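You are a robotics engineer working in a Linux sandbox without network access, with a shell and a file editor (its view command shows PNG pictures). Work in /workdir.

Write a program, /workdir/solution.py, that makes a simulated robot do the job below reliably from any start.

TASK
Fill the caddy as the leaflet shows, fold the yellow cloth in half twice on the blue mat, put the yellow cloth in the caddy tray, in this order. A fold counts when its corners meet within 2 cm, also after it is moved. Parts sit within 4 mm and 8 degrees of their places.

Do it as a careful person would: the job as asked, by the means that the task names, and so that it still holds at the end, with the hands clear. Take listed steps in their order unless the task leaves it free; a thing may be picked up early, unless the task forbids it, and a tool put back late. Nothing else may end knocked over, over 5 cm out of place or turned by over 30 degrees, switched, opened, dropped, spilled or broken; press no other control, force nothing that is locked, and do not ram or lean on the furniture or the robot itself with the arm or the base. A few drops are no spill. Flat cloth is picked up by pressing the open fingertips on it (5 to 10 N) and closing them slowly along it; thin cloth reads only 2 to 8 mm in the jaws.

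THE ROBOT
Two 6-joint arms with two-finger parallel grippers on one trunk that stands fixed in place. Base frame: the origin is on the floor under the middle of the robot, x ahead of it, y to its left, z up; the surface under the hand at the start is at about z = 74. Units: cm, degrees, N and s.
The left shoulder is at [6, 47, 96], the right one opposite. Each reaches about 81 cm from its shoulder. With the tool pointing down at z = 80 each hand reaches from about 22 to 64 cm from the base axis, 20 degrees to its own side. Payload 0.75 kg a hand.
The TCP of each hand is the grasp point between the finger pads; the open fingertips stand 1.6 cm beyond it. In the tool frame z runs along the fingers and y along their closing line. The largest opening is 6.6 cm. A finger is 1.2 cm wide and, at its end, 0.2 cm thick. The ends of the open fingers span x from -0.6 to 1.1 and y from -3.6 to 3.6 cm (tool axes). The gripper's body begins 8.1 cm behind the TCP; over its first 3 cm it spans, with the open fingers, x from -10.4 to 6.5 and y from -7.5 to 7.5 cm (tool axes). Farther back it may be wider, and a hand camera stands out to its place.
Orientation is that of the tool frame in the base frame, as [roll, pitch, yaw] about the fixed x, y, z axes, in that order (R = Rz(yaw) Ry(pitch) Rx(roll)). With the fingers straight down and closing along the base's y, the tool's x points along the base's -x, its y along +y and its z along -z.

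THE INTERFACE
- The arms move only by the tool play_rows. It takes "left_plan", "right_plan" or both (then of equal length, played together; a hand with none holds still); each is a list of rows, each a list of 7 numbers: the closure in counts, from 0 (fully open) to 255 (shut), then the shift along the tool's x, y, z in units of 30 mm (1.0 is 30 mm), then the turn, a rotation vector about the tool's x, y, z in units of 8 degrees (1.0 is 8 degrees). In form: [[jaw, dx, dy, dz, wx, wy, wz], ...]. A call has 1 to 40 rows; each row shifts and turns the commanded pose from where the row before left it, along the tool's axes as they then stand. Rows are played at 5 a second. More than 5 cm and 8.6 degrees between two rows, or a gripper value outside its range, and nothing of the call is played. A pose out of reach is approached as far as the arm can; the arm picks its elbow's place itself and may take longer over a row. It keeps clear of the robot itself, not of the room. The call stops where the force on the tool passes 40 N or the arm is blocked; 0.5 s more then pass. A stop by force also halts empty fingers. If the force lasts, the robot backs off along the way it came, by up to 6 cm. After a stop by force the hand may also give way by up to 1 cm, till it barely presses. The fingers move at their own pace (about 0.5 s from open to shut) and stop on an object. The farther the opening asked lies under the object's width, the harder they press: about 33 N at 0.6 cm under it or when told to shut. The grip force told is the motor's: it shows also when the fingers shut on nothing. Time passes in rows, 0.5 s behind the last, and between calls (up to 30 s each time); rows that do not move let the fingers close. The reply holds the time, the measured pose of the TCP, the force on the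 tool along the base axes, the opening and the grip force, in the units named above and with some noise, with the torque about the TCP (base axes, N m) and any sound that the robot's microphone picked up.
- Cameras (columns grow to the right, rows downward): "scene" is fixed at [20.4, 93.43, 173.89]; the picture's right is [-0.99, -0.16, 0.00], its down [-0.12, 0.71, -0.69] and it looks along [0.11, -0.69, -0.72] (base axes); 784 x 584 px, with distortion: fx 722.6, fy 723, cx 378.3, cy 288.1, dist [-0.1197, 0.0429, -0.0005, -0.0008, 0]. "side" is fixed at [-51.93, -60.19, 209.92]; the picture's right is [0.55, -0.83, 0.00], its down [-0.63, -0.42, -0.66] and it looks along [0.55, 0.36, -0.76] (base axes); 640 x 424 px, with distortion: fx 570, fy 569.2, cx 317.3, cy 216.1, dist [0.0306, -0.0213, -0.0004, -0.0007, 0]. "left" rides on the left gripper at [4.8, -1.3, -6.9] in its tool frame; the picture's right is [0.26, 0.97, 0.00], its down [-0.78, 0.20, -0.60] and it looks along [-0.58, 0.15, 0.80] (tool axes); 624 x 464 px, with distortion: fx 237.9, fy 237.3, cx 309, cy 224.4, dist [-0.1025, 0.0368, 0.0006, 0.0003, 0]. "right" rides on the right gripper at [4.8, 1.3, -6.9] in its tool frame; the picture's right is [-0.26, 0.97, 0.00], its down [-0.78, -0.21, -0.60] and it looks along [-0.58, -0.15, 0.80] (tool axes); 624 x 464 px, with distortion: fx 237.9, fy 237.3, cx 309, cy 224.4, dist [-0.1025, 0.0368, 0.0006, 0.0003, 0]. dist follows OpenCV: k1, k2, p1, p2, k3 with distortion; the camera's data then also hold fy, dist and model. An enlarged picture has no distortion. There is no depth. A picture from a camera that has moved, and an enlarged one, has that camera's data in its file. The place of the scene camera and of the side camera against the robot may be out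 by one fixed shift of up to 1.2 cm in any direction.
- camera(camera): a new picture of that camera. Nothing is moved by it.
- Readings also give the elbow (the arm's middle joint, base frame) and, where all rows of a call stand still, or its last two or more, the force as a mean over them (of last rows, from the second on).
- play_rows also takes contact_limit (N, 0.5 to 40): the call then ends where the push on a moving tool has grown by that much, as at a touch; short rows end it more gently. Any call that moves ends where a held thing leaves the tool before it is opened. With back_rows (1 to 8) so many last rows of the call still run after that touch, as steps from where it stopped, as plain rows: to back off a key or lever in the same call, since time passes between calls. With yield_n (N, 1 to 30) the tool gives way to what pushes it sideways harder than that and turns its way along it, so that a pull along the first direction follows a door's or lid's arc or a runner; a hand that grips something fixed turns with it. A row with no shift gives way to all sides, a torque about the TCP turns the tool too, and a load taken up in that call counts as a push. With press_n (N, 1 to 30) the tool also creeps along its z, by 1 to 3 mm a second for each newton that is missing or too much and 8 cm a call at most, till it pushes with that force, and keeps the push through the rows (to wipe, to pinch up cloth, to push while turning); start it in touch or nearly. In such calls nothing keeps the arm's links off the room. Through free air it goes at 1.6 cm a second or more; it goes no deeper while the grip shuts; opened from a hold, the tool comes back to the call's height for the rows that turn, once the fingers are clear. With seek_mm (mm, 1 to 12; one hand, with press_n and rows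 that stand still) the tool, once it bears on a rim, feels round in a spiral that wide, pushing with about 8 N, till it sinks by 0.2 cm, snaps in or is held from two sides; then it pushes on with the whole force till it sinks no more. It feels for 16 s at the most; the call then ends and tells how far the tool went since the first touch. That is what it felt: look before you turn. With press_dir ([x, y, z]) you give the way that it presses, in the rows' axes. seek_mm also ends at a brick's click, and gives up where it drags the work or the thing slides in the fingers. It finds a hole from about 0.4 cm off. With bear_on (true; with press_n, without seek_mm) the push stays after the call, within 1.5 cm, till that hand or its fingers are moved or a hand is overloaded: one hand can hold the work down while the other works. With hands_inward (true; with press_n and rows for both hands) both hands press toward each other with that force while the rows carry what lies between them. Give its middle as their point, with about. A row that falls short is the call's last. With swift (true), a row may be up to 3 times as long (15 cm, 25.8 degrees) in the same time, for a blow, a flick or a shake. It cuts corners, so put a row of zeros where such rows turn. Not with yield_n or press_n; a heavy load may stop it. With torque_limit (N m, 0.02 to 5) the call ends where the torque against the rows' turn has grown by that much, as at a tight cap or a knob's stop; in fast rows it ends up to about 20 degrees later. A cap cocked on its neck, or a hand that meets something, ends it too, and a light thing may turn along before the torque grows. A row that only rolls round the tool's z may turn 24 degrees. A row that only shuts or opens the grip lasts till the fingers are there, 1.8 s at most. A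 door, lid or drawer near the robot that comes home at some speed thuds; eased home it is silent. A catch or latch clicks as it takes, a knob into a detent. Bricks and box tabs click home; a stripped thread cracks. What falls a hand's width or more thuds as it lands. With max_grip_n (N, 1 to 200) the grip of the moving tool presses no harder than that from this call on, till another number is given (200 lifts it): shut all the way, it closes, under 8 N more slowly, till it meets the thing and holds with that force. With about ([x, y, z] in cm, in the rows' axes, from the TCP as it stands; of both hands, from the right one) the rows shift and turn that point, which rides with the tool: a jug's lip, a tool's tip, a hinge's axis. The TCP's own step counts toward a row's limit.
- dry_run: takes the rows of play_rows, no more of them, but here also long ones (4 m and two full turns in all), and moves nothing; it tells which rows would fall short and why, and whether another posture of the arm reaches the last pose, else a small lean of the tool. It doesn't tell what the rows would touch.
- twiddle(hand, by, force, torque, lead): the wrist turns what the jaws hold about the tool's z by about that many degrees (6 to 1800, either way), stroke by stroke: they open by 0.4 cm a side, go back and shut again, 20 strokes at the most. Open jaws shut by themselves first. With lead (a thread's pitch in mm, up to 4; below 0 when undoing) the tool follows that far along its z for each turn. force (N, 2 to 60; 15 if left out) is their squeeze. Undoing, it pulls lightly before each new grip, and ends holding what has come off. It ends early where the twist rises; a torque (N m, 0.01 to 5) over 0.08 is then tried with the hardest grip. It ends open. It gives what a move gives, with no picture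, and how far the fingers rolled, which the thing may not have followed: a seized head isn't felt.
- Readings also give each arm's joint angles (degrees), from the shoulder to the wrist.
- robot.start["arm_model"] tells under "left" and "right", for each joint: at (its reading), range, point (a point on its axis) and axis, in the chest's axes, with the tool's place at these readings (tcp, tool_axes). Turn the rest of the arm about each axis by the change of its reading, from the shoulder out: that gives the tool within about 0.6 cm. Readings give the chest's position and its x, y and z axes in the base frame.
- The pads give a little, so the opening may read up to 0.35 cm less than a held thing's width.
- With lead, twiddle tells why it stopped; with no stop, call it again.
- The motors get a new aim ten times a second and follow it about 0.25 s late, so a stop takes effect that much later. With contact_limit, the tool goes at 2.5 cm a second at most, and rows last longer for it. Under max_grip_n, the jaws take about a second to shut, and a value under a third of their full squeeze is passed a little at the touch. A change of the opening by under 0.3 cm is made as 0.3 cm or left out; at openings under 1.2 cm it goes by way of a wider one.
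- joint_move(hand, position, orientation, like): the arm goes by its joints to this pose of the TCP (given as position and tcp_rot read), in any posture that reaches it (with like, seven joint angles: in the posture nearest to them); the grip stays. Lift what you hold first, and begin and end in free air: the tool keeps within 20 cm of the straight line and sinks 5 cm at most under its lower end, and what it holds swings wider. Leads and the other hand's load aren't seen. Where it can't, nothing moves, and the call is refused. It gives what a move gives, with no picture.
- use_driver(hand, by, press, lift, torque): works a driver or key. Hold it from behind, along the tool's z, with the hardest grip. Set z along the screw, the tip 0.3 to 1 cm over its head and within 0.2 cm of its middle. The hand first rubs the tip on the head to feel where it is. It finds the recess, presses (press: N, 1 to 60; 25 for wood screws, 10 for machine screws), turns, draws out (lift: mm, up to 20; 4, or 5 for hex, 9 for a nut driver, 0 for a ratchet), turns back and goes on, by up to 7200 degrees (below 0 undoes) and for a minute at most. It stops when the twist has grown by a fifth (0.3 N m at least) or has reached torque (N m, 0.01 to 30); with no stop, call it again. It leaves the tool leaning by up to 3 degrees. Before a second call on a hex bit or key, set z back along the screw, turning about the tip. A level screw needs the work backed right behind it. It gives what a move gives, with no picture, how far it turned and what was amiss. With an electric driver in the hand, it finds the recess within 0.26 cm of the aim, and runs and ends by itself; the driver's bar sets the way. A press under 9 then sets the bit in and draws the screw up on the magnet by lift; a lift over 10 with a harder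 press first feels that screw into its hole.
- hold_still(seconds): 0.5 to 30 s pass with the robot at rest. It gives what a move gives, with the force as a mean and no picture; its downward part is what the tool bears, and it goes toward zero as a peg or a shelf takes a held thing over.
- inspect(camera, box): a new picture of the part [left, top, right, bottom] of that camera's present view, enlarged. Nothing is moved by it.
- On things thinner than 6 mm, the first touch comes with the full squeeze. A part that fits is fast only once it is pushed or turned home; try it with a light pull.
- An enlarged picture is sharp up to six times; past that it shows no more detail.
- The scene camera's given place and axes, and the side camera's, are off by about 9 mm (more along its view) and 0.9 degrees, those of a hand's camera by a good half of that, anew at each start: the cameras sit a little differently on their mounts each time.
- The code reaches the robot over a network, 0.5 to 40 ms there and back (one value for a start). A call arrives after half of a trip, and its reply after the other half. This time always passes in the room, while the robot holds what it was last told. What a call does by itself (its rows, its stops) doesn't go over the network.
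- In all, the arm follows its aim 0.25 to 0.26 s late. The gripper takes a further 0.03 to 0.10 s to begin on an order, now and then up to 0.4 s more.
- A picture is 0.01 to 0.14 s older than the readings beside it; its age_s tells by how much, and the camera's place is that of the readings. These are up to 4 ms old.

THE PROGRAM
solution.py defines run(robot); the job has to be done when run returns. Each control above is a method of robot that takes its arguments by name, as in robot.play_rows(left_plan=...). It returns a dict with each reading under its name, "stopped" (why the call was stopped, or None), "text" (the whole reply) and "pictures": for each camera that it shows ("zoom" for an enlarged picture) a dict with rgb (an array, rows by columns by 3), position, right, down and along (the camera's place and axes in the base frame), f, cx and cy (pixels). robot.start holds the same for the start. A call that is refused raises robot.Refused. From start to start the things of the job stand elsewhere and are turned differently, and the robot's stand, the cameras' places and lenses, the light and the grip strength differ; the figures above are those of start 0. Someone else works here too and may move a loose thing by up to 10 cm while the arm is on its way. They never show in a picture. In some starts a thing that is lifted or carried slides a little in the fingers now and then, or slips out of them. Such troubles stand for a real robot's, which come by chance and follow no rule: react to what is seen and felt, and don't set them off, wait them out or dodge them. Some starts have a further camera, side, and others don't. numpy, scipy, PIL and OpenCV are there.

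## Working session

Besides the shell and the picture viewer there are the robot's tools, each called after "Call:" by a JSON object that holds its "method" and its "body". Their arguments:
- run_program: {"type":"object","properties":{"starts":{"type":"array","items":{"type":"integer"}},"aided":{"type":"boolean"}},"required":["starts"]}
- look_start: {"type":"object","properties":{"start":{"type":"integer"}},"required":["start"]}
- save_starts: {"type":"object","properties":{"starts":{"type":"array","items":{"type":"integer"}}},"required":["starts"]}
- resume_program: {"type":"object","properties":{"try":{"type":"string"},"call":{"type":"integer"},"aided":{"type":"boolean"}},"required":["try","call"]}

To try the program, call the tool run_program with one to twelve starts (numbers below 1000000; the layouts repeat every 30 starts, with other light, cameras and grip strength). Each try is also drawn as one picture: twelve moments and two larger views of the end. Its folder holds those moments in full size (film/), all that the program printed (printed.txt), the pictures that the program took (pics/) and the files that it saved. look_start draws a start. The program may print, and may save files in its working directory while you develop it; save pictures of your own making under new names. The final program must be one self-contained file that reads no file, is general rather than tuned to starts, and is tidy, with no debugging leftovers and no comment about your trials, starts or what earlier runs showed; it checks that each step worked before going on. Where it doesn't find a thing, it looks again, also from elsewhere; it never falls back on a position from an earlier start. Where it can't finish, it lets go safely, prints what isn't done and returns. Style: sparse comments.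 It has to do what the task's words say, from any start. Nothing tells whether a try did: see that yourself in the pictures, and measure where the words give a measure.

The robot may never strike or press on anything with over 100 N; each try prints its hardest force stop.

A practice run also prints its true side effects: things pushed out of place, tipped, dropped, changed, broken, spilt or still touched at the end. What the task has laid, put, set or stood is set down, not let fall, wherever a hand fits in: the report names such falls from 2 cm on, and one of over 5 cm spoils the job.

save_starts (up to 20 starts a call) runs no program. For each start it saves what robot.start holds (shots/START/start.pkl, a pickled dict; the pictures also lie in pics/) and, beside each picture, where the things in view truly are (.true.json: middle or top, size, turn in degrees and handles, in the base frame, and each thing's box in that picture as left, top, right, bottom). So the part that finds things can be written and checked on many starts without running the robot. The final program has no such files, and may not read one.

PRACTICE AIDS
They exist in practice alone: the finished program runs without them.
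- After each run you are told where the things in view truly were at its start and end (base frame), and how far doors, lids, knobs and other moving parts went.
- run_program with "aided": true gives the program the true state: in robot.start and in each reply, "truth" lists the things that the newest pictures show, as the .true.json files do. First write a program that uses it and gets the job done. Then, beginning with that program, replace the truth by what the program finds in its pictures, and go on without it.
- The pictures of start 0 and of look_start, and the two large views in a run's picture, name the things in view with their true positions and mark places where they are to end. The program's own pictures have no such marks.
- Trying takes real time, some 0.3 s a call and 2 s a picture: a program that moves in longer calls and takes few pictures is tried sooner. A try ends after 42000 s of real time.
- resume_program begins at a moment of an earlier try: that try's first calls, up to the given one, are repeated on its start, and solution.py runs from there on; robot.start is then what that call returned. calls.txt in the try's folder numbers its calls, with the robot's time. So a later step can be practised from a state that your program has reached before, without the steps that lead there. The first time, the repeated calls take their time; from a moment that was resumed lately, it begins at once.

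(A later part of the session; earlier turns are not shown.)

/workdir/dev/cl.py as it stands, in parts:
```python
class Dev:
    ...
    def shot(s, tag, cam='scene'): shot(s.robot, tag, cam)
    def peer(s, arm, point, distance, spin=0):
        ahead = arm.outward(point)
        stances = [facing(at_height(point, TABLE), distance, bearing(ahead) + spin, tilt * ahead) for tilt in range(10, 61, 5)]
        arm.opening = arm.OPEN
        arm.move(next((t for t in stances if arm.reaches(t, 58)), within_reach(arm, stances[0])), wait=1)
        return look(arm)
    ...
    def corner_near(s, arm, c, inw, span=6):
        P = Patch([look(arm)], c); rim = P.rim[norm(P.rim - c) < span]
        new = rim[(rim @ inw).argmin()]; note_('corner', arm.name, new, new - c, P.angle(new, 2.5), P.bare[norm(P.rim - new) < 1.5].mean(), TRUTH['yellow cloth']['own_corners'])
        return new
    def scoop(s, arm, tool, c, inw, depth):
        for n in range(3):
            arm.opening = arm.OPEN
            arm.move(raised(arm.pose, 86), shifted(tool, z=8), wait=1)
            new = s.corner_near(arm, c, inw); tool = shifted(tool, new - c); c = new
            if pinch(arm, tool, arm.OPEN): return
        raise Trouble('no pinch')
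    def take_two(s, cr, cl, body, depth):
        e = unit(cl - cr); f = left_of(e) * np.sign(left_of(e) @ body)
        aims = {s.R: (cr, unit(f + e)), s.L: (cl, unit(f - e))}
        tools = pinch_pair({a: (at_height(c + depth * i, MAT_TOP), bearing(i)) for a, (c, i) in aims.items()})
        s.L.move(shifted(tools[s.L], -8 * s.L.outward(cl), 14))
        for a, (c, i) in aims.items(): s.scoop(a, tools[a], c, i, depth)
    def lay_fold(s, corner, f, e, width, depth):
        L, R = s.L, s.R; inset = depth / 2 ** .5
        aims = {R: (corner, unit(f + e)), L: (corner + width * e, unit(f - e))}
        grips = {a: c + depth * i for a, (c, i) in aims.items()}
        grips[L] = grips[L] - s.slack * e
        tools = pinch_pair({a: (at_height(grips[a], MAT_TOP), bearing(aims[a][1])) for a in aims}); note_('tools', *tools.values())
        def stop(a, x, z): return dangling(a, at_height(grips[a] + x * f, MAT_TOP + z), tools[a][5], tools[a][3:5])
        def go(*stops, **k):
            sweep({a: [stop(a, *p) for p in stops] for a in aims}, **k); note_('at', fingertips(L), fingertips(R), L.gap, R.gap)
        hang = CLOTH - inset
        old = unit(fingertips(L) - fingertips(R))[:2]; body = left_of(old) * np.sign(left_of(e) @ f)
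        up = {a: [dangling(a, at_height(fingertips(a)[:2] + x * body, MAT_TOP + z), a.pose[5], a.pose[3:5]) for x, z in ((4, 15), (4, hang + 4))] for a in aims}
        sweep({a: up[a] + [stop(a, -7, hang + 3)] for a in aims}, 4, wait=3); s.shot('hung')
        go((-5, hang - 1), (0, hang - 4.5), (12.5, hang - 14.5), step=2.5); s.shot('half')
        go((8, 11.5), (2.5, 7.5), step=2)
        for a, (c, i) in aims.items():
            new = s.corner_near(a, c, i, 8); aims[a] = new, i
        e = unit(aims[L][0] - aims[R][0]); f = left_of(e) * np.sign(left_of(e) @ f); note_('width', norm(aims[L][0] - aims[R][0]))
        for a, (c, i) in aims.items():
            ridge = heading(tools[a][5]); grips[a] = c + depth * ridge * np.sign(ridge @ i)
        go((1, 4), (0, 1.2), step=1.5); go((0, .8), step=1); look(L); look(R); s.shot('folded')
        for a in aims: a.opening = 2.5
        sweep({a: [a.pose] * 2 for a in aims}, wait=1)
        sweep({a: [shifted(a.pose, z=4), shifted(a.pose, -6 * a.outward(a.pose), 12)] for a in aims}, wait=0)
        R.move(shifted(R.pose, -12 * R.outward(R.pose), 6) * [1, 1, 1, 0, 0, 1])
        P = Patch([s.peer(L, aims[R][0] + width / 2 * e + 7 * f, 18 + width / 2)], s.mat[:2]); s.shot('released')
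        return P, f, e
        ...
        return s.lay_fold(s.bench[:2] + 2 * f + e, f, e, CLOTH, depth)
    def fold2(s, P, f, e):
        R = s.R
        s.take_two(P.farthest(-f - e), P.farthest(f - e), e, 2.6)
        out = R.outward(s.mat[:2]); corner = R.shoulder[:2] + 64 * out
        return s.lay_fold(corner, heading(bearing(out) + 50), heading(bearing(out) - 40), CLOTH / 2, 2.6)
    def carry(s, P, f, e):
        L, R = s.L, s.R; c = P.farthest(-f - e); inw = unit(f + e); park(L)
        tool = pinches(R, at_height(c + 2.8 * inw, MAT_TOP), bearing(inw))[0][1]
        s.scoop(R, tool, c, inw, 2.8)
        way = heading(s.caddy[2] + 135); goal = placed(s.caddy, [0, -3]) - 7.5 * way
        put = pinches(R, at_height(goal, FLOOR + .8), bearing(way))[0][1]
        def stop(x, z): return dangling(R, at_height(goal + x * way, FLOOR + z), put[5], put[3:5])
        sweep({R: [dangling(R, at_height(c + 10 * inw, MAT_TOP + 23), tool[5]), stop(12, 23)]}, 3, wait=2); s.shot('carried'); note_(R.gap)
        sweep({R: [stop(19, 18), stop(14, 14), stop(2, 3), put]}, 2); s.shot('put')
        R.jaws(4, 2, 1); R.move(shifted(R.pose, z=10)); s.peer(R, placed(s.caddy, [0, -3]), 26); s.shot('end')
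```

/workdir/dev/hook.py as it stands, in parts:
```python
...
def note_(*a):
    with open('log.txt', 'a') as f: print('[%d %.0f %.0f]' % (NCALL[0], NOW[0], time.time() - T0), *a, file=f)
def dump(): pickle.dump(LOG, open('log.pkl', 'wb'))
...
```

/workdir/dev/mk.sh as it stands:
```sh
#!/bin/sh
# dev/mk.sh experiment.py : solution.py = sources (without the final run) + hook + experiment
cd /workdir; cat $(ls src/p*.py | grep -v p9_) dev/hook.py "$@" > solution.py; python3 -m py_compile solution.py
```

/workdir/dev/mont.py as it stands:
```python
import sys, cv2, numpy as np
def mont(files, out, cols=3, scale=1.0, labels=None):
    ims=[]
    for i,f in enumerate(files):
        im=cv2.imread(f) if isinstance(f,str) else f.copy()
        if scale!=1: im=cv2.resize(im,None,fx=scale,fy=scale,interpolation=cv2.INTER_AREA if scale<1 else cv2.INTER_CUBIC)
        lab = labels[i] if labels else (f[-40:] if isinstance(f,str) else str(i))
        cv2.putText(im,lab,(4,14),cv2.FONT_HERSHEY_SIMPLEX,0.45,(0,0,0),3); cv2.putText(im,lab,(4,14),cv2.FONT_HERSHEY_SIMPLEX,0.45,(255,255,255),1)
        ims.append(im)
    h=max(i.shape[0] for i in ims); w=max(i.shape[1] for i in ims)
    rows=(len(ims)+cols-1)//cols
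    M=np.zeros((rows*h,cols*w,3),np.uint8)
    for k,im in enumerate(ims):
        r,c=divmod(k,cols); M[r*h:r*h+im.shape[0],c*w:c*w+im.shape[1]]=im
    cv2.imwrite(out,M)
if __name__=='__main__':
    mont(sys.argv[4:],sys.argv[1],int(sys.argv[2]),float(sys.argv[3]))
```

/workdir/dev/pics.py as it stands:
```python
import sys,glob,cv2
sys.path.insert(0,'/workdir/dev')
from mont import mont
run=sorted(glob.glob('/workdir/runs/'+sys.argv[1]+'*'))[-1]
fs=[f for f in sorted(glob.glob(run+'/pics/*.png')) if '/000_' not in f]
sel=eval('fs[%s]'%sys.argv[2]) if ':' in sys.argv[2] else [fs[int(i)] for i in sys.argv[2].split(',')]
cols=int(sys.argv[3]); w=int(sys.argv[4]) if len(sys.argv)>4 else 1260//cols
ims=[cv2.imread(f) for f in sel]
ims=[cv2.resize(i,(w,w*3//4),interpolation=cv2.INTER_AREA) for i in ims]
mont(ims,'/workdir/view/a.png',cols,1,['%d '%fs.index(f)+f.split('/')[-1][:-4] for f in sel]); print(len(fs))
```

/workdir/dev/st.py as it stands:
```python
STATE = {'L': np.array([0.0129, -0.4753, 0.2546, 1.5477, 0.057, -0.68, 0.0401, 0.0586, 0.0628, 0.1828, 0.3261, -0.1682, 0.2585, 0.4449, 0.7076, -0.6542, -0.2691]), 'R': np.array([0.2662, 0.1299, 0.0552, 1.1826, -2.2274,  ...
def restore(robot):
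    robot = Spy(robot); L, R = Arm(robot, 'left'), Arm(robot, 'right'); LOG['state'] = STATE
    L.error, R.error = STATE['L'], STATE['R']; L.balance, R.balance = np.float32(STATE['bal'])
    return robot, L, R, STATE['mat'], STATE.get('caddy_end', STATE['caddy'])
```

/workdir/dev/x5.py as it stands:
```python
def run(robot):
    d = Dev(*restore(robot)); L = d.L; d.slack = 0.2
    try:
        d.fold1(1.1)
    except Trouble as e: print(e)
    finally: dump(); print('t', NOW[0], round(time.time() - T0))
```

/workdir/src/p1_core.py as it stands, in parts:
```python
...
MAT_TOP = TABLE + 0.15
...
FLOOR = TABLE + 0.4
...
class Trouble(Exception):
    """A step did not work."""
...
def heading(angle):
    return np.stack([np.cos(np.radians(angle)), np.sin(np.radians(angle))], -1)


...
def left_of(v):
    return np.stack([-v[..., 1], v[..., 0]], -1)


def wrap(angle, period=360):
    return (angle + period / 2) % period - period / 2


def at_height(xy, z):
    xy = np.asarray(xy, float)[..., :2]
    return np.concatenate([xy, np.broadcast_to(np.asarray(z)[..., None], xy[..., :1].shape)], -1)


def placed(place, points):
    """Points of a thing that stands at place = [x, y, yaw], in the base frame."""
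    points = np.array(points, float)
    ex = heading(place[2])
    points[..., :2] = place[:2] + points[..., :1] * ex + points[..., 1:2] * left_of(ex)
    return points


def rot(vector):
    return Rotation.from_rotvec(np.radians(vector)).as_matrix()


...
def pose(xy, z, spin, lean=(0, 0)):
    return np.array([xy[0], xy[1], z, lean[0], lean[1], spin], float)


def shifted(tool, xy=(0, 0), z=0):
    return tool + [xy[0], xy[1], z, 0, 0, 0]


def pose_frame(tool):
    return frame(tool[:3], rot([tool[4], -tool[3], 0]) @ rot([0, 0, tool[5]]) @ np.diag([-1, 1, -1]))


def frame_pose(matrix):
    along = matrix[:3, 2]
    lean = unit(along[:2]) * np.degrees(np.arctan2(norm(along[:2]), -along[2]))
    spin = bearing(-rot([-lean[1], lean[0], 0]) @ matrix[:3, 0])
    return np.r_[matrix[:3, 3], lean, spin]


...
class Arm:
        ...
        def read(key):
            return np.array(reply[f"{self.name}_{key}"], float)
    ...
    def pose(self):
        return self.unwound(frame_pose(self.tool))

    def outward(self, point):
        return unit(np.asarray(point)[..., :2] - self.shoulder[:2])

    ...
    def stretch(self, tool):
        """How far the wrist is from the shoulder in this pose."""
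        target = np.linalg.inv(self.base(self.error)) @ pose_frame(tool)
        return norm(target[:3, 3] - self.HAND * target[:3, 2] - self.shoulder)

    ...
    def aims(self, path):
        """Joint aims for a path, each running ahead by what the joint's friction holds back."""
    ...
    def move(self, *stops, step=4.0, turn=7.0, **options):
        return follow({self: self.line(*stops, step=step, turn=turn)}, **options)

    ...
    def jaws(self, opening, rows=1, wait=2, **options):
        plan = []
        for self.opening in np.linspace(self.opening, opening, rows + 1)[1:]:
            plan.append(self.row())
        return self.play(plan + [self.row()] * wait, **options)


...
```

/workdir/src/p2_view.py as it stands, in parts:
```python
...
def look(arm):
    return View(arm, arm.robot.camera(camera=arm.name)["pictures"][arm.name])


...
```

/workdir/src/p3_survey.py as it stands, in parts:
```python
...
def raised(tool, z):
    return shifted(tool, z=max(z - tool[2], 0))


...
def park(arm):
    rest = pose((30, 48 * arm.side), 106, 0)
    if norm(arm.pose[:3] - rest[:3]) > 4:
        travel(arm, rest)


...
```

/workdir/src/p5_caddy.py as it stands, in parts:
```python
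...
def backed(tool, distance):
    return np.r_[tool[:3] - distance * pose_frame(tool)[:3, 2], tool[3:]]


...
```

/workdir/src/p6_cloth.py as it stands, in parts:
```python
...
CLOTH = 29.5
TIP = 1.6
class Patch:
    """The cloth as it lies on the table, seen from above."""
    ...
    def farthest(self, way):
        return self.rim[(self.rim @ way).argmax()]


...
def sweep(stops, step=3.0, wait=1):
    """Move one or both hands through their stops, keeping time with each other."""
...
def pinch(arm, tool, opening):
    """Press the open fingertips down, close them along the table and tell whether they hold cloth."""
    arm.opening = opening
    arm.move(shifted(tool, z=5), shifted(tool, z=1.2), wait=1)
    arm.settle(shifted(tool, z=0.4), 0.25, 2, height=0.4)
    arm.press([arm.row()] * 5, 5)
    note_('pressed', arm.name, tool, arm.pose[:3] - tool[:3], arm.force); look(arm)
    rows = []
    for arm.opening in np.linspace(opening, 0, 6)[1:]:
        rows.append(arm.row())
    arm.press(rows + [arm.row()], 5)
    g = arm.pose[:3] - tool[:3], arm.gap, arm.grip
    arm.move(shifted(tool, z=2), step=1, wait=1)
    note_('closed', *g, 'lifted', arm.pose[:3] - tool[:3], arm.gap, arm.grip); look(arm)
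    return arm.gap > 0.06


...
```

View /workdir/view/a.png

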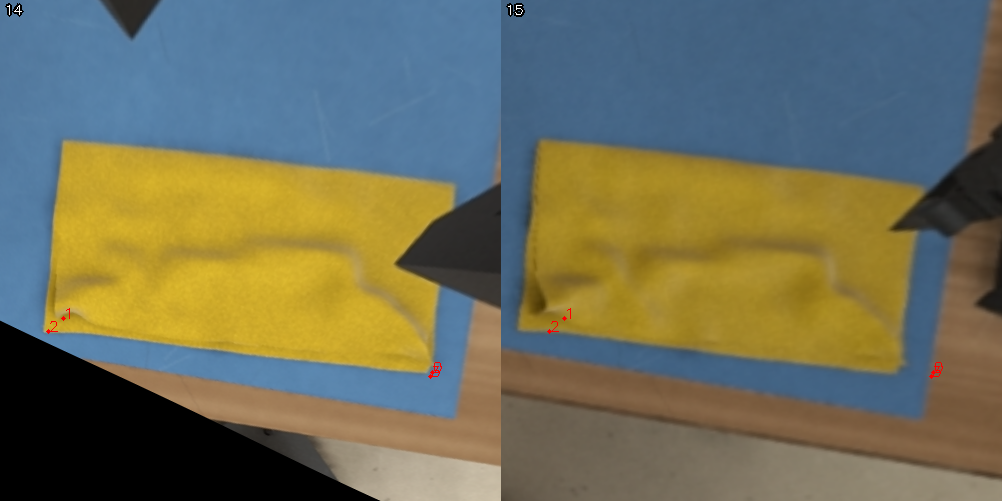

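```bash
cd /workdir && python3 - <<'E'
s=open('dev/cl.py').read()
a=s.index("        s.L.move(shifted(tools[s.L], -8"); b=s.index("    def lay_fold")
s=s[:a]+'''        L, R = s.L, s.R; L.opening = R.opening = R.OPEN; note_('take', *tools.values())
        R.move(raised(R.pose, 86), shifted(tools[R], -14 * R.outward(cr), 12))
        L.move(shifted(tools[L], z=7), wait=1); R.move(shifted(tools[R], z=7), wait=1)
        for a, (c, i) in aims.items(): tools[a] = shifted(tools[a], s.corner_near(a, c, i) - c)
        sweep({a: [shifted(tools[a], z=1.5)] for a in aims})
        for a in aims:
            if not pinch(a, tools[a], a.OPEN): raise Trouble('no pinch')
'''+s[b:]
a=s.index("    def fold2"); b=s.index("    def carry")
s=s[:a]+'''    def fold2(s, depth):
        f, e = heading(s.yaw), heading(s.yaw + 90); P = Patch([look(s.L)], s.mat[:2]); c = P.farthest(-f - e)
        s.take_two(c, P.farthest(f - e), e, depth)
        return s.lay_fold(c + 3 * f + 3 * e, e, f, CLOTH / 2, depth)
'''+s[b:]
s=s.replace("new = s.corner_near(arm, c, inw); tool = shifted(tool, new - c); c = new\n","new = s.corner_near(arm, c, inw); tool = shifted(tool, new - c); c = new; arm.move(shifted(tool, z=1.5), wait=1)\n")
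s=s.replace("[shifted(a.pose, z=4), shifted(a.pose, -6 * a.outward(a.pose), 12)]","[shifted(a.pose, z=12)]").replace("-12 * R.outward(R.pose), 6) * [1, 1, 1, 0, 0, 1])","-16 * R.outward(R.pose), 4), pose((32, -28), 96, 40))")
open('dev/cl.py','w').write(s)
s=open('src/p6_cloth.py').read()
s=s.replace("    arm.move(shifted(tool, z=5), shifted(tool, z=1.2), wait=1)\n","")
open('src/p6_cloth.py','w').write(s)
E
sed -i 's/d.fold1(1.1)/d.carry(*d.fold2(1.8))/' dev/x5.py; dev/mk.sh dev/st.py dev/cl.py dev/x5.py
```

```text
(no output)
```

Call:
{"method": "resume_program", "body": {"try": "021_start0", "call": 241, "aided": true}}

```text
start 0: the program ran to its end; ended at 405 s after 19 calls; force stops 0; side effects: screen cloth is still touched; picture: runs/022_start0/film.png
truly, at the start (base frame, cm): air duster middle [32.5, -5.3, 79.9], turned -26.0 degrees; putty pot middle [27.5, -19.3, 76.8], turned 145.0 degrees; screen spray middle [33.4, -12.1, 79.3], turned 169.0 degrees; swab tube middle [28.5, -10.8, 78.0], turned -97.0 degrees; keyboard brush middle [26.7, -27.7, 77.8], turned -112.0 degrees; yellow cloth middle [53.8, 16.8, 76.0], its own corners [[41.8, 19.5, 75.6], [45.9, 15.8, 74.3], [55.4, 5.0, 74.3], [58.7, 21.7, 77.6]], 29% lying open; blue mat top [50.5, 17.5, 74.2], turned -100.0 degrees; caddy tray top [46.5, -17.3, 74.4], turned -100.0 degrees; caddy middle [49.5, -17.8, 75.5], turned -100.0 degrees
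truly, at the end (base frame, cm): air duster middle [60.3, -11.9, 80.3], turned -81.0 degrees; putty pot middle [59.4, -17.2, 77.2], turned 153.0 degrees; screen spray middle [58.6, -22.1, 79.7], turned -127.0 degrees; swab tube middle [57.8, -26.3, 78.4], turned -74.0 degrees; keyboard brush middle [57.2, -30.1, 78.2], turned -94.0 degrees; yellow cloth middle [40.8, 15.5, 74.6], its own corners [[32.2, 2.9, 77.0], [37.0, 30.1, 74.6], [35.9, 31.0, 74.3], [32.8, 3.1, 74.3]], 49% lying open; blue mat top [50.5, 17.5, 74.2], turned -100.0 degrees; caddy tray top [45.6, -18.2, 74.4], turned -100.0 degrees; caddy middle [48.5, -18.7, 75.5], turned -100.0 degrees; leaflet middle [77.9, -18.1, 87.3], turned -106.0 degrees
truly, parts that move: white spares box right back ear turns from 90 (shut) to 0 (open) degrees: 0 at the start, 0 to 0 on the way, 0 at the end; white spares box right side turns from 90 (shut) to 0 (open) degrees: 0 at the start, 0 to 0 on the way, 0 at the end; white spares box right lid wing turns from 90 (shut) to 0 (open) degrees: 0 at the start, 0 to 0 on the way, 0 at the end; white spares box right front ear turns from 90 (shut) to 0 (open) degrees: -0 at the start, -0 to -0 on the way, -0 at the end; white spares box front wall turns from 90 (shut) to 0 (open) degrees: -0 at the start, -0 to -0 on the way, -0 at the end; white spares box wall top turns from 90 (shut) to 0 (open) degrees: -0 at the start, -0 to -0 on the way, -0 at the end; white spares box inner wall turns from 90 (shut) to 0 (open) degrees: 0 at the start, 0 to 0 on the way, 0 at the end
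no pinch
t 405.3 150
```

```bash
cd /workdir && cut -c1-200 runs/022_start0/log.txt; python3 dev/pics.py 022 1:25 5
```

```text
[0 371 78] bench [31.86  3.31 -9.  ]
[1 371 79] take [33.43  4.12 75.38 32.   24.   36.87] [ 45.57   3.25  75.73   5.64  -5.67 314.87]
[5 377 83] corner right [32.81  3.86] [0.  0.2] 111.47466862065299 1.0 [[32.7, 3.1, 75.5], [36.8, 31.2, 74.6], [35.8, 32.3, 74.3], [32.4, 3.3, 74.5]]
[6 377 83] corner left [47.01  1.66] [0.2 0. ] 101.20726493190863 1.0 [[32.7, 3.1, 75.5], [36.8, 31.2, 74.6], [35.8, 32.3, 74.3], [32.4, 3.3, 74.5]]
[9 381 86] pressed right [33.43  4.32 75.38 32.   24.   36.87] [-0.09  0.08  0.7 ] [ -6.3 -11.3  10.3]
[12 389 105] closed [0.22 0.13 0.69] 0.31 4.6 lifted [-0.23 -0.41  1.14] 0.31 4.3
[15 392 113] pressed left [ 45.77   3.25  75.73   5.64  -5.67 314.87] [ 0.13 -0.04  0.43] [ 1.3 -0.8  7. ]
[18 405 149] STOP play_rows stopped in row 3 (left hand): the held thing left the tool; the commanded pose is now the measured one
[18 405 149] closed [-0.53 -0.59  0.42] 0.56 6.9 lifted [0.39 0.72 1.29] 0.0 25.4
8
```

View /workdir/view/a.png

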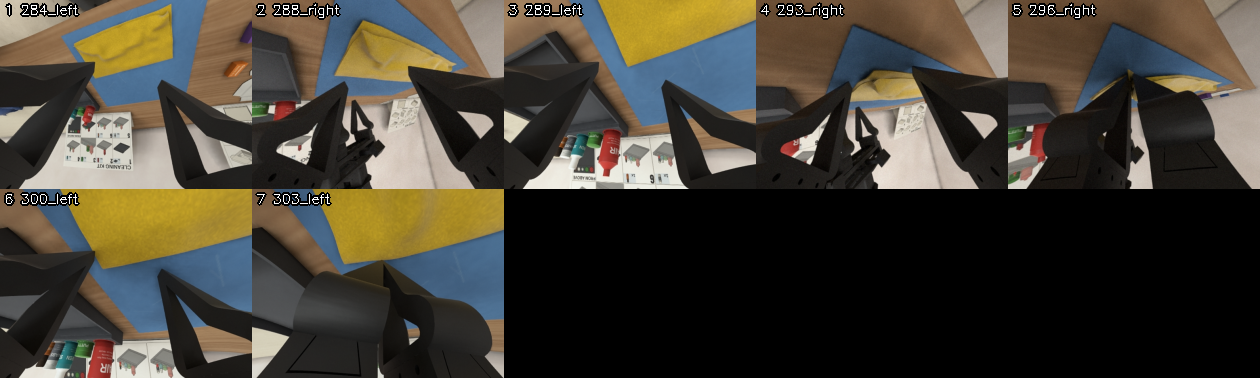

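```bash
cd /workdir && python3 - <<'E'
s=open('dev/cl.py').read()
a=s.index("        L.move(shifted(tools[L], z=7), wait=1)"); b=s.index("    def lay_fold")
s=s[:a]+'''        L.move(shifted(tools[L], z=6))
        for a, (c, i) in aims.items(): s.scoop(a, tools[a], c, i, depth)
'''+s[b:]
s=s.replace("arm.move(raised(arm.pose, 86), shifted(tool, z=8), wait=1)","arm.move(raised(arm.pose, 81), shifted(tool, z=6), wait=1)")
open('dev/cl.py','w').write(s)
s=open('src/p6_cloth.py').read()
s=s.replace("arm.move(shifted(tool, z=2), step=1, wait=1)","arm.move(shifted(arm.pose, z=2.5), step=1, wait=1)")
open('src/p6_cloth.py','w').write(s)
E
dev/mk.sh dev/st.py dev/cl.py dev/x5.py
```

```text
(no output)
```

Call:
{"method": "resume_program", "body": {"try": "021_start0", "call": 241, "aided": true}}

```text
start 0: the program ran to its end; ended at 453 s after 59 calls; force stops 1, the hardest at 40 N; side effects: none; picture: runs/023_start0/film.png
truly, at the start (base frame, cm): air duster middle [32.5, -5.3, 79.9], turned -26.0 degrees; putty pot middle [27.5, -19.3, 76.8], turned 145.0 degrees; screen spray middle [33.4, -12.1, 79.3], turned 169.0 degrees; swab tube middle [28.5, -10.8, 78.0], turned -97.0 degrees; keyboard brush middle [26.7, -27.7, 77.8], turned -112.0 degrees; yellow cloth middle [53.8, 16.8, 76.0], its own corners [[41.8, 19.5, 75.6], [45.9, 15.8, 74.3], [55.4, 5.0, 74.3], [58.7, 21.7, 77.6]], 29% lying open; blue mat top [50.5, 17.5, 74.2], turned -100.0 degrees; caddy tray top [46.5, -17.3, 74.4], turned -100.0 degrees; caddy middle [49.5, -17.8, 75.5], turned -100.0 degrees
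truly, at the end (base frame, cm): air duster middle [60.3, -11.9, 80.3], turned -81.0 degrees; putty pot middle [59.4, -17.2, 77.2], turned 153.0 degrees; screen spray middle [58.6, -22.1, 79.7], turned -127.0 degrees; swab tube middle [57.8, -26.3, 78.4], turned -74.0 degrees; keyboard brush middle [57.2, -30.1, 78.2], turned -94.0 degrees; yellow cloth middle [47.9, -15.0, 76.0], its own corners [[57.7, -5.1, 78.5], [37.7, -21.5, 76.4], [37.2, -23.8, 76.3], [59.4, -9.4, 77.1]], 31% lying open; blue mat top [50.5, 17.5, 74.2], turned -100.0 degrees; caddy tray top [45.6, -18.2, 74.4], turned -100.0 degrees; caddy middle [48.5, -18.7, 75.5], turned -100.0 degrees; leaflet middle [77.9, -18.1, 87.3], turned -106.0 degrees; fan carton middle [50.7, 51.4, 75.2], turned -93.0 degrees; white spares box right front ear middle [47.6, 60.8, 74.1], turned to -0.0 degrees (shut 90.0, open 0.0); white spares box right side middle [57.3, 59.1, 74.1], turned to 0.0 degrees (shut 90.0, open 0.0); white spares box inner wall middle [45.0, 73.7, 74.1], turned to 0.0 degrees (shut 90.0, open 0.0); white spares box wall top middle [47.5, 73.3, 74.1], turned to -0.0 degrees (shut 90.0, open 0.0)
truly, parts that move: white spares box right front ear turns from 90 (shut) to 0 (open) degrees: -0 at the start, -0 to -0 on the way, -0 at the end; white spares box right side turns from 90 (shut) to 0 (open) degrees: 0 at the start, 0 to 0 on the way, 0 at the end; white spares box inner wall turns from 90 (shut) to 0 (open) degrees: 0 at the start, 0 to 0 on the way, 0 at the end; white spares box wall top turns from 90 (shut) to 0 (open) degrees: -0 at the start, -0 to -0 on the way, -0 at the end
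t 453.1 228
```

```bash
cd /workdir && cut -c1-200 runs/023_start0/log.txt; python3 dev/pics.py 023 2:27 5
```

```text
[0 371 0] bench [31.86  3.31 -9.  ]
[1 371 1] take [33.43  4.12 75.38 32.   24.   36.87] [ 45.57   3.25  75.73   5.64  -5.67 314.87]
[5 377 5] corner right [32.81  3.86] [0.  0.2] 109.27451068735061 1.0 [[32.7, 3.1, 75.5], [36.8, 31.2, 74.6], [35.8, 32.3, 74.3], [32.4, 3.3, 74.5]]
[8 381 8] pressed right [33.43  4.32 75.38 32.   24.   36.87] [0.1 0.1 0.7] [ -6.  -12.8  10.7]
[11 390 33] closed [ 0.4  -0.04  0.68] 0.37 4.1 lifted [-0.13 -0.3   2.26] 0.25 33.1
[14 391 37] corner left [44.81  0.66] [-2. -1.] 105.60758079851335 1.0 [[32.2, 3.2, 78.3], [36.6, 30.4, 74.6], [35.6, 31.4, 74.3], [32.6, 3.2, 75.9]]
[18 395 49] pressed left [ 43.57   2.25  75.73   5.64  -5.67 314.87] [ 0.13 -0.25  0.38] [ 0.6 -1.7  6.8]
[21 400 71] closed [ 0.18 -0.26  0.37] 0.4 33.0 lifted [-0.05  0.03  2.12] 0.37 32.8
[22 400 72] tools [36.87  6.77 75.44 31.79 16.9  28.  ] [ 49.4    5.49  75.73   5.56  -5.75 314.  ]
[24 404 90] SHOT hung True [[35.9, -1.5, 107.6], [34.8, 3.1, 81.3], [34.7, 2.9, 80.0], [36.0, -1.7, 105.1]] 0.07 107.6 {}
[25 407 105] at [51.11 17.62 87.69] [40.82 18.93 88.26] 0.4 0.22
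[26 407 106] SHOT half True [[38.9, 17.2, 89.8], [31.9, 9.4, 74.9], [32.2, 6.1, 74.3], [39.3, 17.8, 87.4]] 0.28 90.1 {}
[27 410 117] at [49.15  7.64 80.98] [38.75  9.5  81.54] 0.4 0.22
[28 410 117] corner right [35.84  6.15] [-0.4  0. ] 127.60916013153697 0.6 [[37.0, 8.3, 83.7], [31.9, 9.5, 74.8], [32.2, 6.5, 74.3], [37.1, 8.3, 81.1]]
[29 410 119] corner left [55.41  3.24] [ 4.6 -0.6] 57.204106265861405 0.3076923076923077 [[37.0, 8.3, 83.7], [31.9, 9.5, 74.8], [32.2, 6.5, 74.3], [37.1, 8.3, 81.1]]
[29 410 119] width 19.783210565249384
[30 411 129] STOP play_rows stopped in row 6 (left hand): the force on the tool passed its limit at 40 N (the readings are from after the stop); the commanded pose is now the measured one
[30 411 129] at [51.67  4.69 76.94] [41.37  6.05 78.88] 0.37 0.22
[31 413 139] at [52.08  3.55 76.05] [41.1   5.76 76.84] 0.37 0.22
[34 413 141] SHOT folded True [[39.2, 4.6, 78.9], [34.1, 10.2, 74.9], [33.9, 7.1, 74.3], [39.3, 4.6, 76.4]] 0.27 78.9 {}
[40 421 153] SHOT released True [[37.8, 3.0, 76.1], [34.0, 10.4, 74.9], [33.8, 7.3, 74.3], [39.1, 4.7, 74.5]] 0.29 77.3 {}
[43 426 157] corner right [34.21  7.66] [0. 0.] 95.340177109769 1.0 [[37.8, 3.0, 76.1], [34.0, 10.4, 74.9], [33.8, 7.3, 74.3], [39.1, 4.7, 74.5]]
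[46 430 168] pressed right [36.02  9.   75.65 16.07 11.91 36.55] [0.09 0.31 0.59] [1.8 5.4 9.5]
[49 440 191] closed [0.42 0.16 0.58] 0.47 8.4 lifted [ 0.13 -0.4   1.48] 0.37 5.2
[52 445 205] SHOT carried True [[57.9, -3.2, 75.8], [48.5, -15.7, 98.9], [46.7, -16.5, 98.5], [57.7, -8.2, 76.8]] 0.17 98.9 {}
[52 445 205] 0.37
[54 449 218] SHOT put True [[57.6, -5.0, 78.6], [39.1, -22.6, 76.7], [37.3, -23.3, 76.4], [59.4, -9.5, 77.1]] 0.29 79.6 {}
[59 453 228] SHOT end True [[57.7, -5.1, 78.5], [37.7, -21.5, 76.4], [37.2, -23.8, 76.3], [59.4, -9.4, 77.1]] 0.31 79.3 {}
24
```

View /workdir/view/a.png

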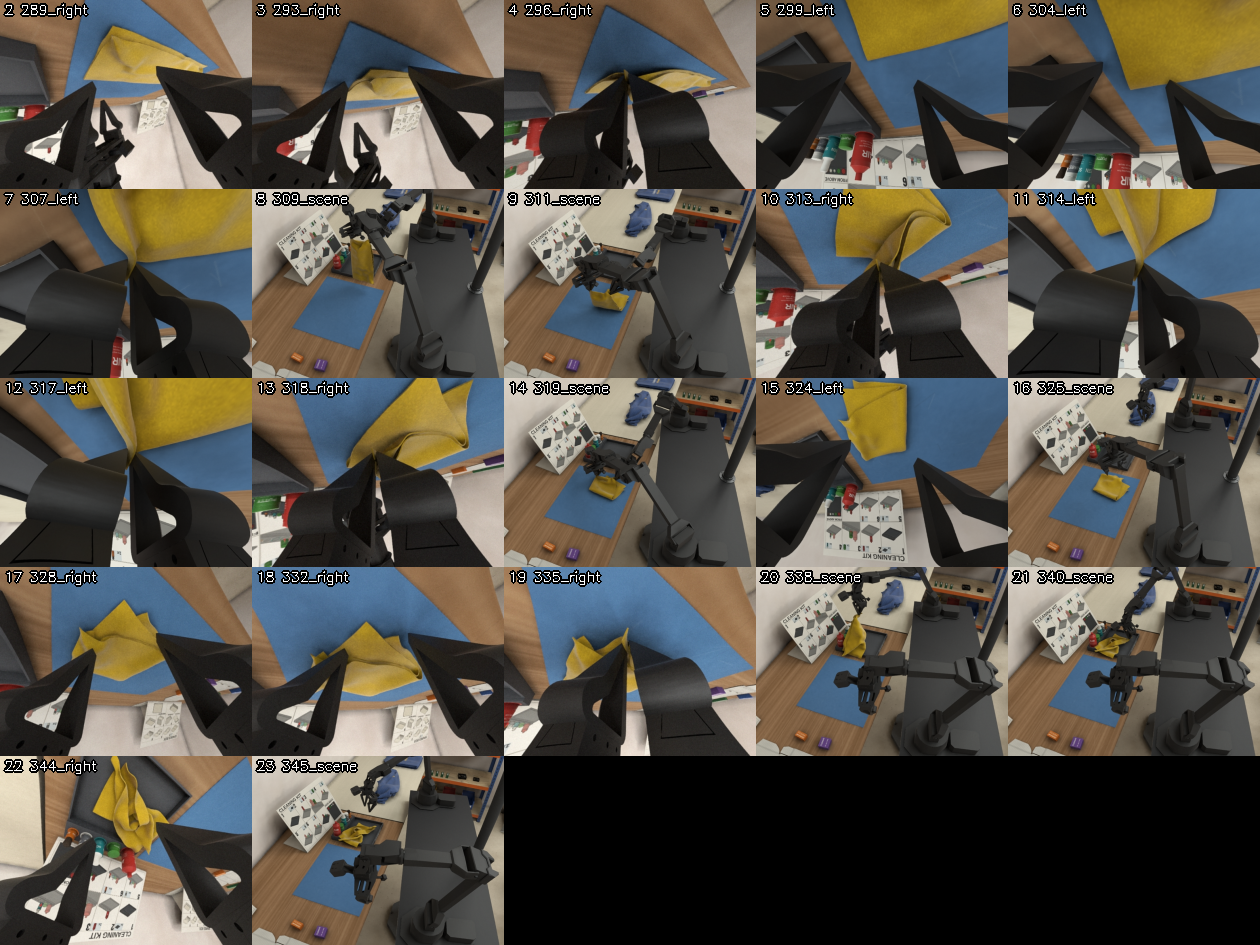

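```bash
cd /workdir
cat > dev/x6.py <<'E'
def run(robot):
    d = Dev(*restore(robot)); L, R = d.L, d.R
    try:
        R.move(pose((34, -22), 90, 60, 60 * heading(60)))
        P = Patch([look(L)], d.mat[:2])
        (cx, cy), size, ang = cv2.minAreaRect(np.float32(P.points)); c = np.array([cx, cy]); yaw = wrap(ang, 90); f, e = heading(yaw), heading(yaw + 90)
        note_('strip', c, size, yaw, P.points.mean(0))
        tool = backed(pose(c, MAT_TOP + .2, yaw), TIP); L.opening = L.OPEN
        L.move(shifted(tool, z=8), shifted(tool, z=1.5), wait=1)
        pinch(L, tool, L.OPEN); d.shot('pinched'); look(R)
        L.move(shifted(tool, z=8), step=2, wait=1); d.shot('8'); look(R)
        L.move(shifted(tool, z=15), step=2, wait=2); d.shot('15'); look(R); look(L)
        def stop(x, z, lean): return backed(pose(c + x * e, MAT_TOP + z, yaw, -lean * e), TIP)
        L.move(stop(4, 10, 10), stop(8, 6, 25), step=1.5, wait=1); d.shot('half'); look(R)
        L.move(stop(13, 1.5, 42), step=1.5, wait=1); d.shot('down'); look(R); look(L)
        L.jaws(1.6); L.move(shifted(L.pose, 4 * e, 3), shifted(L.pose, 5 * e, 10), step=1.5, wait=1); look(R)
        d.peer(L, c + 8 * e, 24); d.shot('released')
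    except Trouble as e: print(e)
    finally: dump(); print('t', NOW[0], round(time.time() - T0))
E
dev/mk.sh dev/st.py dev/cl.py dev/x6.py
```

```text
(no output)
```

Call:
{"method": "resume_program", "body": {"try": "021_start0", "call": 241, "aided": true}}

```text
start 0: the program ran to its end; ended at 403 s after 31 calls; force stops 0; side effects: none; picture: runs/024_start0/film.png
truly, at the start (base frame, cm): air duster middle [32.5, -5.3, 79.9], turned -26.0 degrees; putty pot middle [27.5, -19.3, 76.8], turned 145.0 degrees; screen spray middle [33.4, -12.1, 79.3], turned 169.0 degrees; swab tube middle [28.5, -10.8, 78.0], turned -97.0 degrees; keyboard brush middle [26.7, -27.7, 77.8], turned -112.0 degrees; yellow cloth middle [53.8, 16.8, 76.0], its own corners [[41.8, 19.5, 75.6], [45.9, 15.8, 74.3], [55.4, 5.0, 74.3], [58.7, 21.7, 77.6]], 29% lying open; blue mat top [50.5, 17.5, 74.2], turned -100.0 degrees; caddy tray top [46.5, -17.3, 74.4], turned -100.0 degrees; caddy middle [49.5, -17.8, 75.5], turned -100.0 degrees
truly, at the end (base frame, cm): air duster middle [60.3, -11.9, 80.3], turned -81.0 degrees; putty pot middle [59.4, -17.2, 77.2], turned 153.0 degrees; screen spray middle [58.6, -22.1, 79.7], turned -127.0 degrees; swab tube middle [57.8, -26.3, 78.4], turned -74.0 degrees; keyboard brush middle [57.2, -30.1, 78.2], turned -94.0 degrees; yellow cloth middle [41.9, 24.9, 75.4], its own corners [[33.6, 19.1, 75.3], [36.3, 23.2, 75.5], [33.4, 20.1, 74.3], [34.1, 19.1, 74.3]], 25% lying open; blue mat top [50.5, 17.5, 74.2], turned -100.0 degrees; caddy tray top [45.6, -18.2, 74.4], turned -100.0 degrees; caddy middle [48.5, -18.7, 75.5], turned -100.0 degrees; fan carton middle [50.7, 51.4, 75.2], turned -93.0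 degrees; paste carton middle [62.6, 49.9, 75.1], turned -16.0 degrees; white spares box right front ear middle [47.6, 60.8, 74.1], turned to -0.0 degrees (shut 90.0, open 0.0); white spares box right side middle [57.3, 59.1, 74.1], turned to 0.0 degrees (shut 90.0, open 0.0); white spares box right back ear middle [66.6, 57.6, 74.1], turned to 0.0 degrees (shut 90.0, open 0.0); leaflet middle [77.9, -18.1, 87.3], turned -106.0 degrees
truly, parts that move: white spares box right front ear turns from 90 (shut) to 0 (open) degrees: -0 at the start, -0 to -0 on the way, -0 at the end; white spares box right side turns from 90 (shut) to 0 (open) degrees: 0 at the start, 0 to 0 on the way, 0 at the end; white spares box right back ear turns from 90 (shut) to 0 (open) degrees: 0 at the start, 0 to 0 on the way, 0 at the end; white spares box right lid wing turns from 90 (shut) to 0 (open) degrees: 0 at the start, 0 to 0 on the way, 0 at the end; white spares box front wall turns from 90 (shut) to 0 (open) degrees: -0 at the start, -0 to -0 on the way, -0 at the end; white spares box wall top turns from 90 (shut) to 0 (open) degrees: -0 at the start, -0 to -0 on the way, -0 at the end
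t 402.5 123
```

```bash
cd /workdir && cut -c1-200 runs/024_start0/log.txt; python3 dev/pics.py 024 2:27 4
```

```text
[0 371 0] bench [31.86  3.31 -9.  ]
[2 374 3] strip [41.53 17.14] (30.109041213989258, 14.830648422241211) -6.4993438720703125 [41.55 17.49]
[5 379 15] pressed left [41.53 17.14 75.95  0.    0.   -6.5 ] [ 0.26 -0.13  0.09] [-2.6  0.7 13.4]
[8 388 66] closed [ 0.39 -0.    0.07] 0.4 5.0 lifted [-0.    0.29  1.68] 0.37 3.4
[10 388 67] SHOT pinched True [[32.3, 6.6, 75.2], [35.8, 28.6, 74.8], [34.9, 29.3, 74.3], [32.0, 7.1, 74.3]] 0.4 79.0 {}
[13 389 75] SHOT 8 True [[32.0, 11.5, 74.8], [34.3, 23.5, 74.5], [33.4, 24.1, 74.3], [32.0, 11.7, 74.3]] 0.27 85.3 {}
[16 391 83] SHOT 15 True [[33.8, 14.4, 77.6], [34.9, 19.7, 77.9], [33.3, 19.5, 77.4], [33.6, 17.1, 77.3]] 0.1 91.9 {}
[20 394 96] SHOT half True [[33.8, 14.7, 75.3], [38.1, 20.5, 74.5], [34.2, 19.8, 74.3], [34.1, 17.0, 74.3]] 0.2 82.8 {}
[23 396 107] SHOT down True [[33.6, 19.1, 75.3], [36.3, 23.3, 75.5], [33.4, 20.1, 74.3], [34.1, 19.0, 74.4]] 0.24 77.8 {}
[31 402 123] SHOT released True [[33.6, 19.1, 75.3], [36.3, 23.2, 75.5], [33.4, 20.1, 74.3], [34.1, 19.1, 74.3]] 0.25 76.9 {}
19
```

View /workdir/view/a.png

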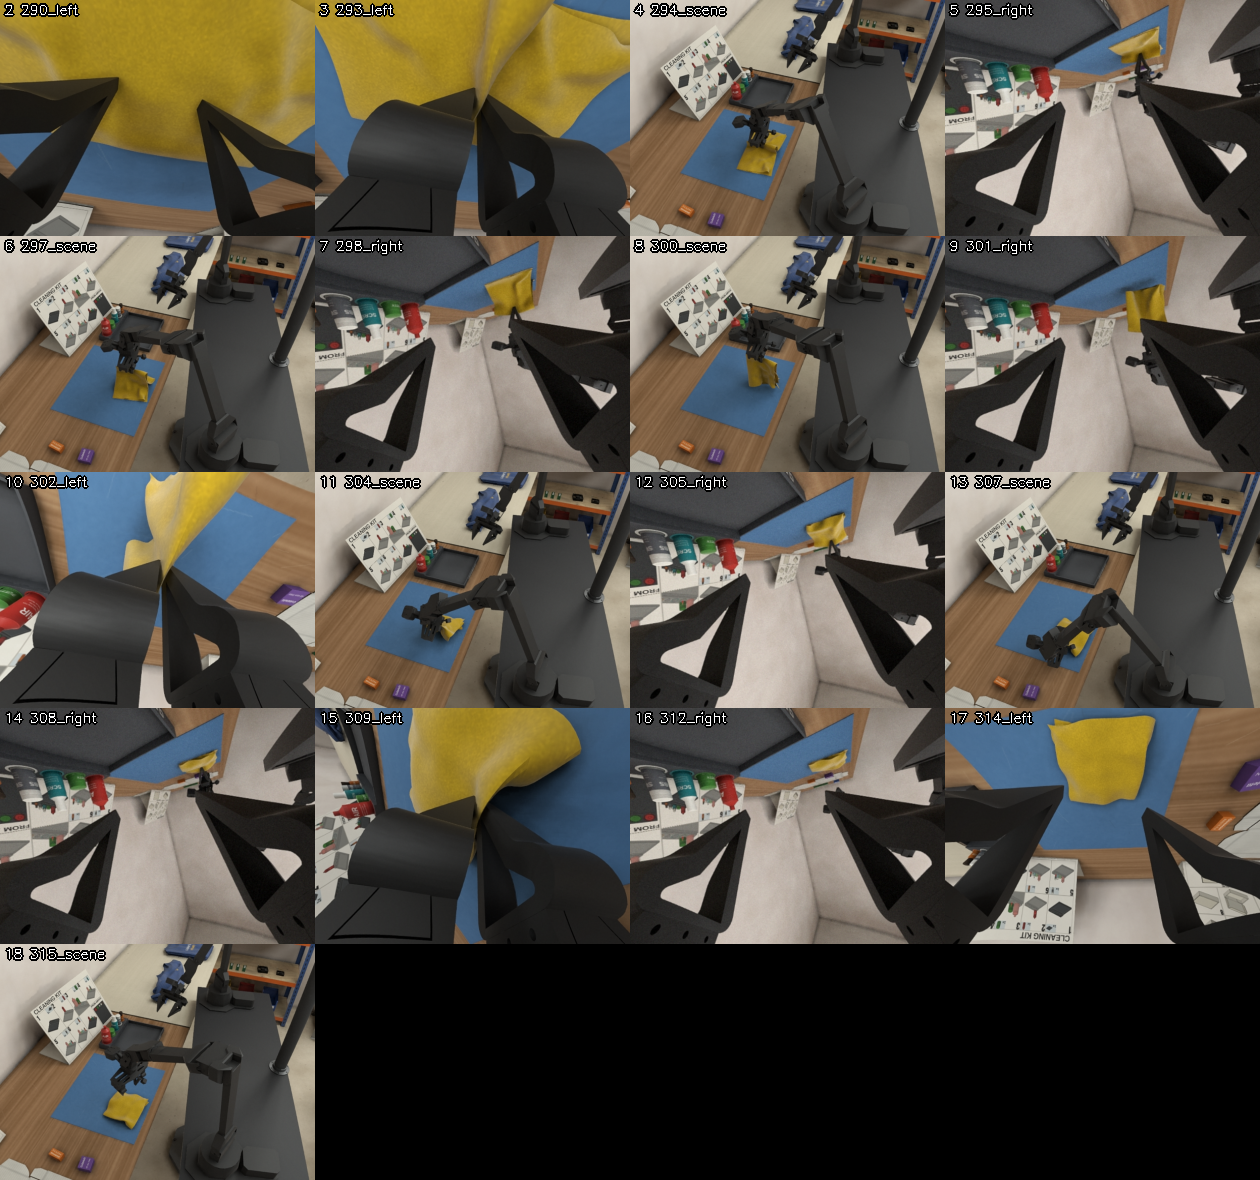

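```bash
cd /workdir
cat > dev/x6.py <<'E'
def lay(d, arm, end, yaw, m, z0, tilt=0):
    def stop(x, z, roll):
        M = pose_frame(pose(end + x * m, z0 + z, yaw, tilt * heading(yaw)))
        M[:3, :3] = rot(roll * at_height(left_of(m), 0)) @ M[:3, :3]
        return backed(frame_pose(M), TIP)
    arm.move(raised(arm.pose, 93), stop(-16, 17, 20), stop(-16, 13, 25), step=3, wait=2); d.shot('over')
    arm.move(stop(-9, 10, 30), step=1.5, wait=1); d.shot('swept')
    arm.move(stop(-4.5, 6, 36), stop(0, 1.2, 44), step=1.5, wait=1); d.shot('down'); look(arm)
    arm.jaws(1.6); arm.move(shifted(arm.pose, 4 * m, 3), shifted(arm.pose, 5 * m, 10), step=1.5)
    v = d.peer(arm, end - 5 * m, 24); d.shot('released')
    return Patch([v], end)
def run(robot):
    d = Dev(*restore(robot)); L, R = d.L, d.R; L.opening = 0
    try:
        yaw = 55; m = heading(yaw + 90)
        P = lay(d, L, np.array([39., 17]), yaw, m, MAT_TOP)
        park(L)
        f = heading(yaw); c = P.points.mean(0); c = c + m * ((P.points[np.abs((P.points - c) @ f) < 1] - c) @ m).max()
        tool = backed(pose(c - 1.0 * m, MAT_TOP + .4, yaw, 40 * f), TIP); R.opening = 5; note_('crease', c, R.stretch(tool))
        R.move(shifted(tool, z=8), wait=1); look(R); R.move(shifted(tool, z=1.5), wait=1)
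        pinch(R, tool, 5); d.shot('pinched')
        R.move(shifted(tool, -8 * m, 15), step=2, wait=1); d.shot('lifted'); look(R)
        ex = heading(d.caddy[2])
        lay(d, R, placed(d.caddy, [4.5, -3]), d.caddy[2] + 90, ex, FLOOR, 40)
    except Trouble as e: print(e)
    finally: dump(); print('t', NOW[0], round(time.time() - T0))
E
dev/mk.sh dev/st.py dev/cl.py dev/x6.py
```

```text
(no output)
```

Call:
{"method": "resume_program", "body": {"try": "024_start0", "call": 257, "aided": true}}

```text
start 0: the program ran to its end; ended at 432 s after 39 calls; force stops 0; side effects: none; picture: runs/025_start0/film.png
truly, at the start (base frame, cm): air duster middle [32.5, -5.3, 79.9], turned -26.0 degrees; putty pot middle [27.5, -19.3, 76.8], turned 145.0 degrees; screen spray middle [33.4, -12.1, 79.3], turned 169.0 degrees; swab tube middle [28.5, -10.8, 78.0], turned -97.0 degrees; keyboard brush middle [26.7, -27.7, 77.8], turned -112.0 degrees; yellow cloth middle [53.8, 16.8, 76.0], its own corners [[41.8, 19.5, 75.6], [45.9, 15.8, 74.3], [55.4, 5.0, 74.3], [58.7, 21.7, 77.6]], 29% lying open; blue mat top [50.5, 17.5, 74.2], turned -100.0 degrees; caddy tray top [46.5, -17.3, 74.4], turned -100.0 degrees; caddy middle [49.5, -17.8, 75.5], turned -100.0 degrees
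truly, at the end (base frame, cm): air duster middle [59.2, -12.2, 80.3], turned -77.0 degrees; putty pot middle [58.6, -17.5, 77.2], turned 157.0 degrees; screen spray middle [58.2, -22.4, 79.7], turned -123.0 degrees; swab tube middle [57.7, -26.7, 78.4], turned -70.0 degrees; keyboard brush middle [57.3, -30.5, 78.2], turned -90.0 degrees; yellow cloth middle [44.9, 11.2, 75.8], its own corners [[47.2, 1.9, 75.5], [46.9, 6.5, 74.3], [44.9, 3.7, 74.3], [47.2, 2.4, 74.3]], 23% lying open; blue mat top [50.5, 17.5, 74.2], turned -100.0 degrees; caddy tray top [44.9, -19.3, 74.4], turned -96.0 degrees; caddy middle [47.9, -19.7, 75.5], turned -96.0 degrees; leaflet middle [77.9, -18.1, 87.3], turned -106.0 degrees; fan carton middle [50.7, 51.4, 75.2], turned -93.0 degrees; white spares box right front ear middle [47.6, 60.8, 74.1], turned to -0.0 degrees (shut 90.0, open 0.0); white spares box right side middle [57.3, 59.1, 74.1], turned to 0.0 degrees (shut 90.0, open 0.0); white spares box inner wall middle [45.0, 73.7, 74.1], turned to 0.0 degrees (shut 90.0, open 0.0); white spares box wall top middle [47.5, 73.3, 74.1], turned to -0.0 degrees (shut 90.0, open 0.0)
truly, parts that move: white spares box right front ear turns from 90 (shut) to 0 (open) degrees: -0 at the start, -0 to -0 on the way, -0 at the end; white spares box right side turns from 90 (shut) to 0 (open) degrees: 0 at the start, 0 to 0 on the way, 0 at the end; white spares box inner wall turns from 90 (shut) to 0 (open) degrees: 0 at the start, 0 to 0 on the way, 0 at the end; white spares box wall top turns from 90 (shut) to 0 (open) degrees: -0 at the start, -0 to -0 on the way, -0 at the end
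the cloth is not in view
t 432.1 149
```

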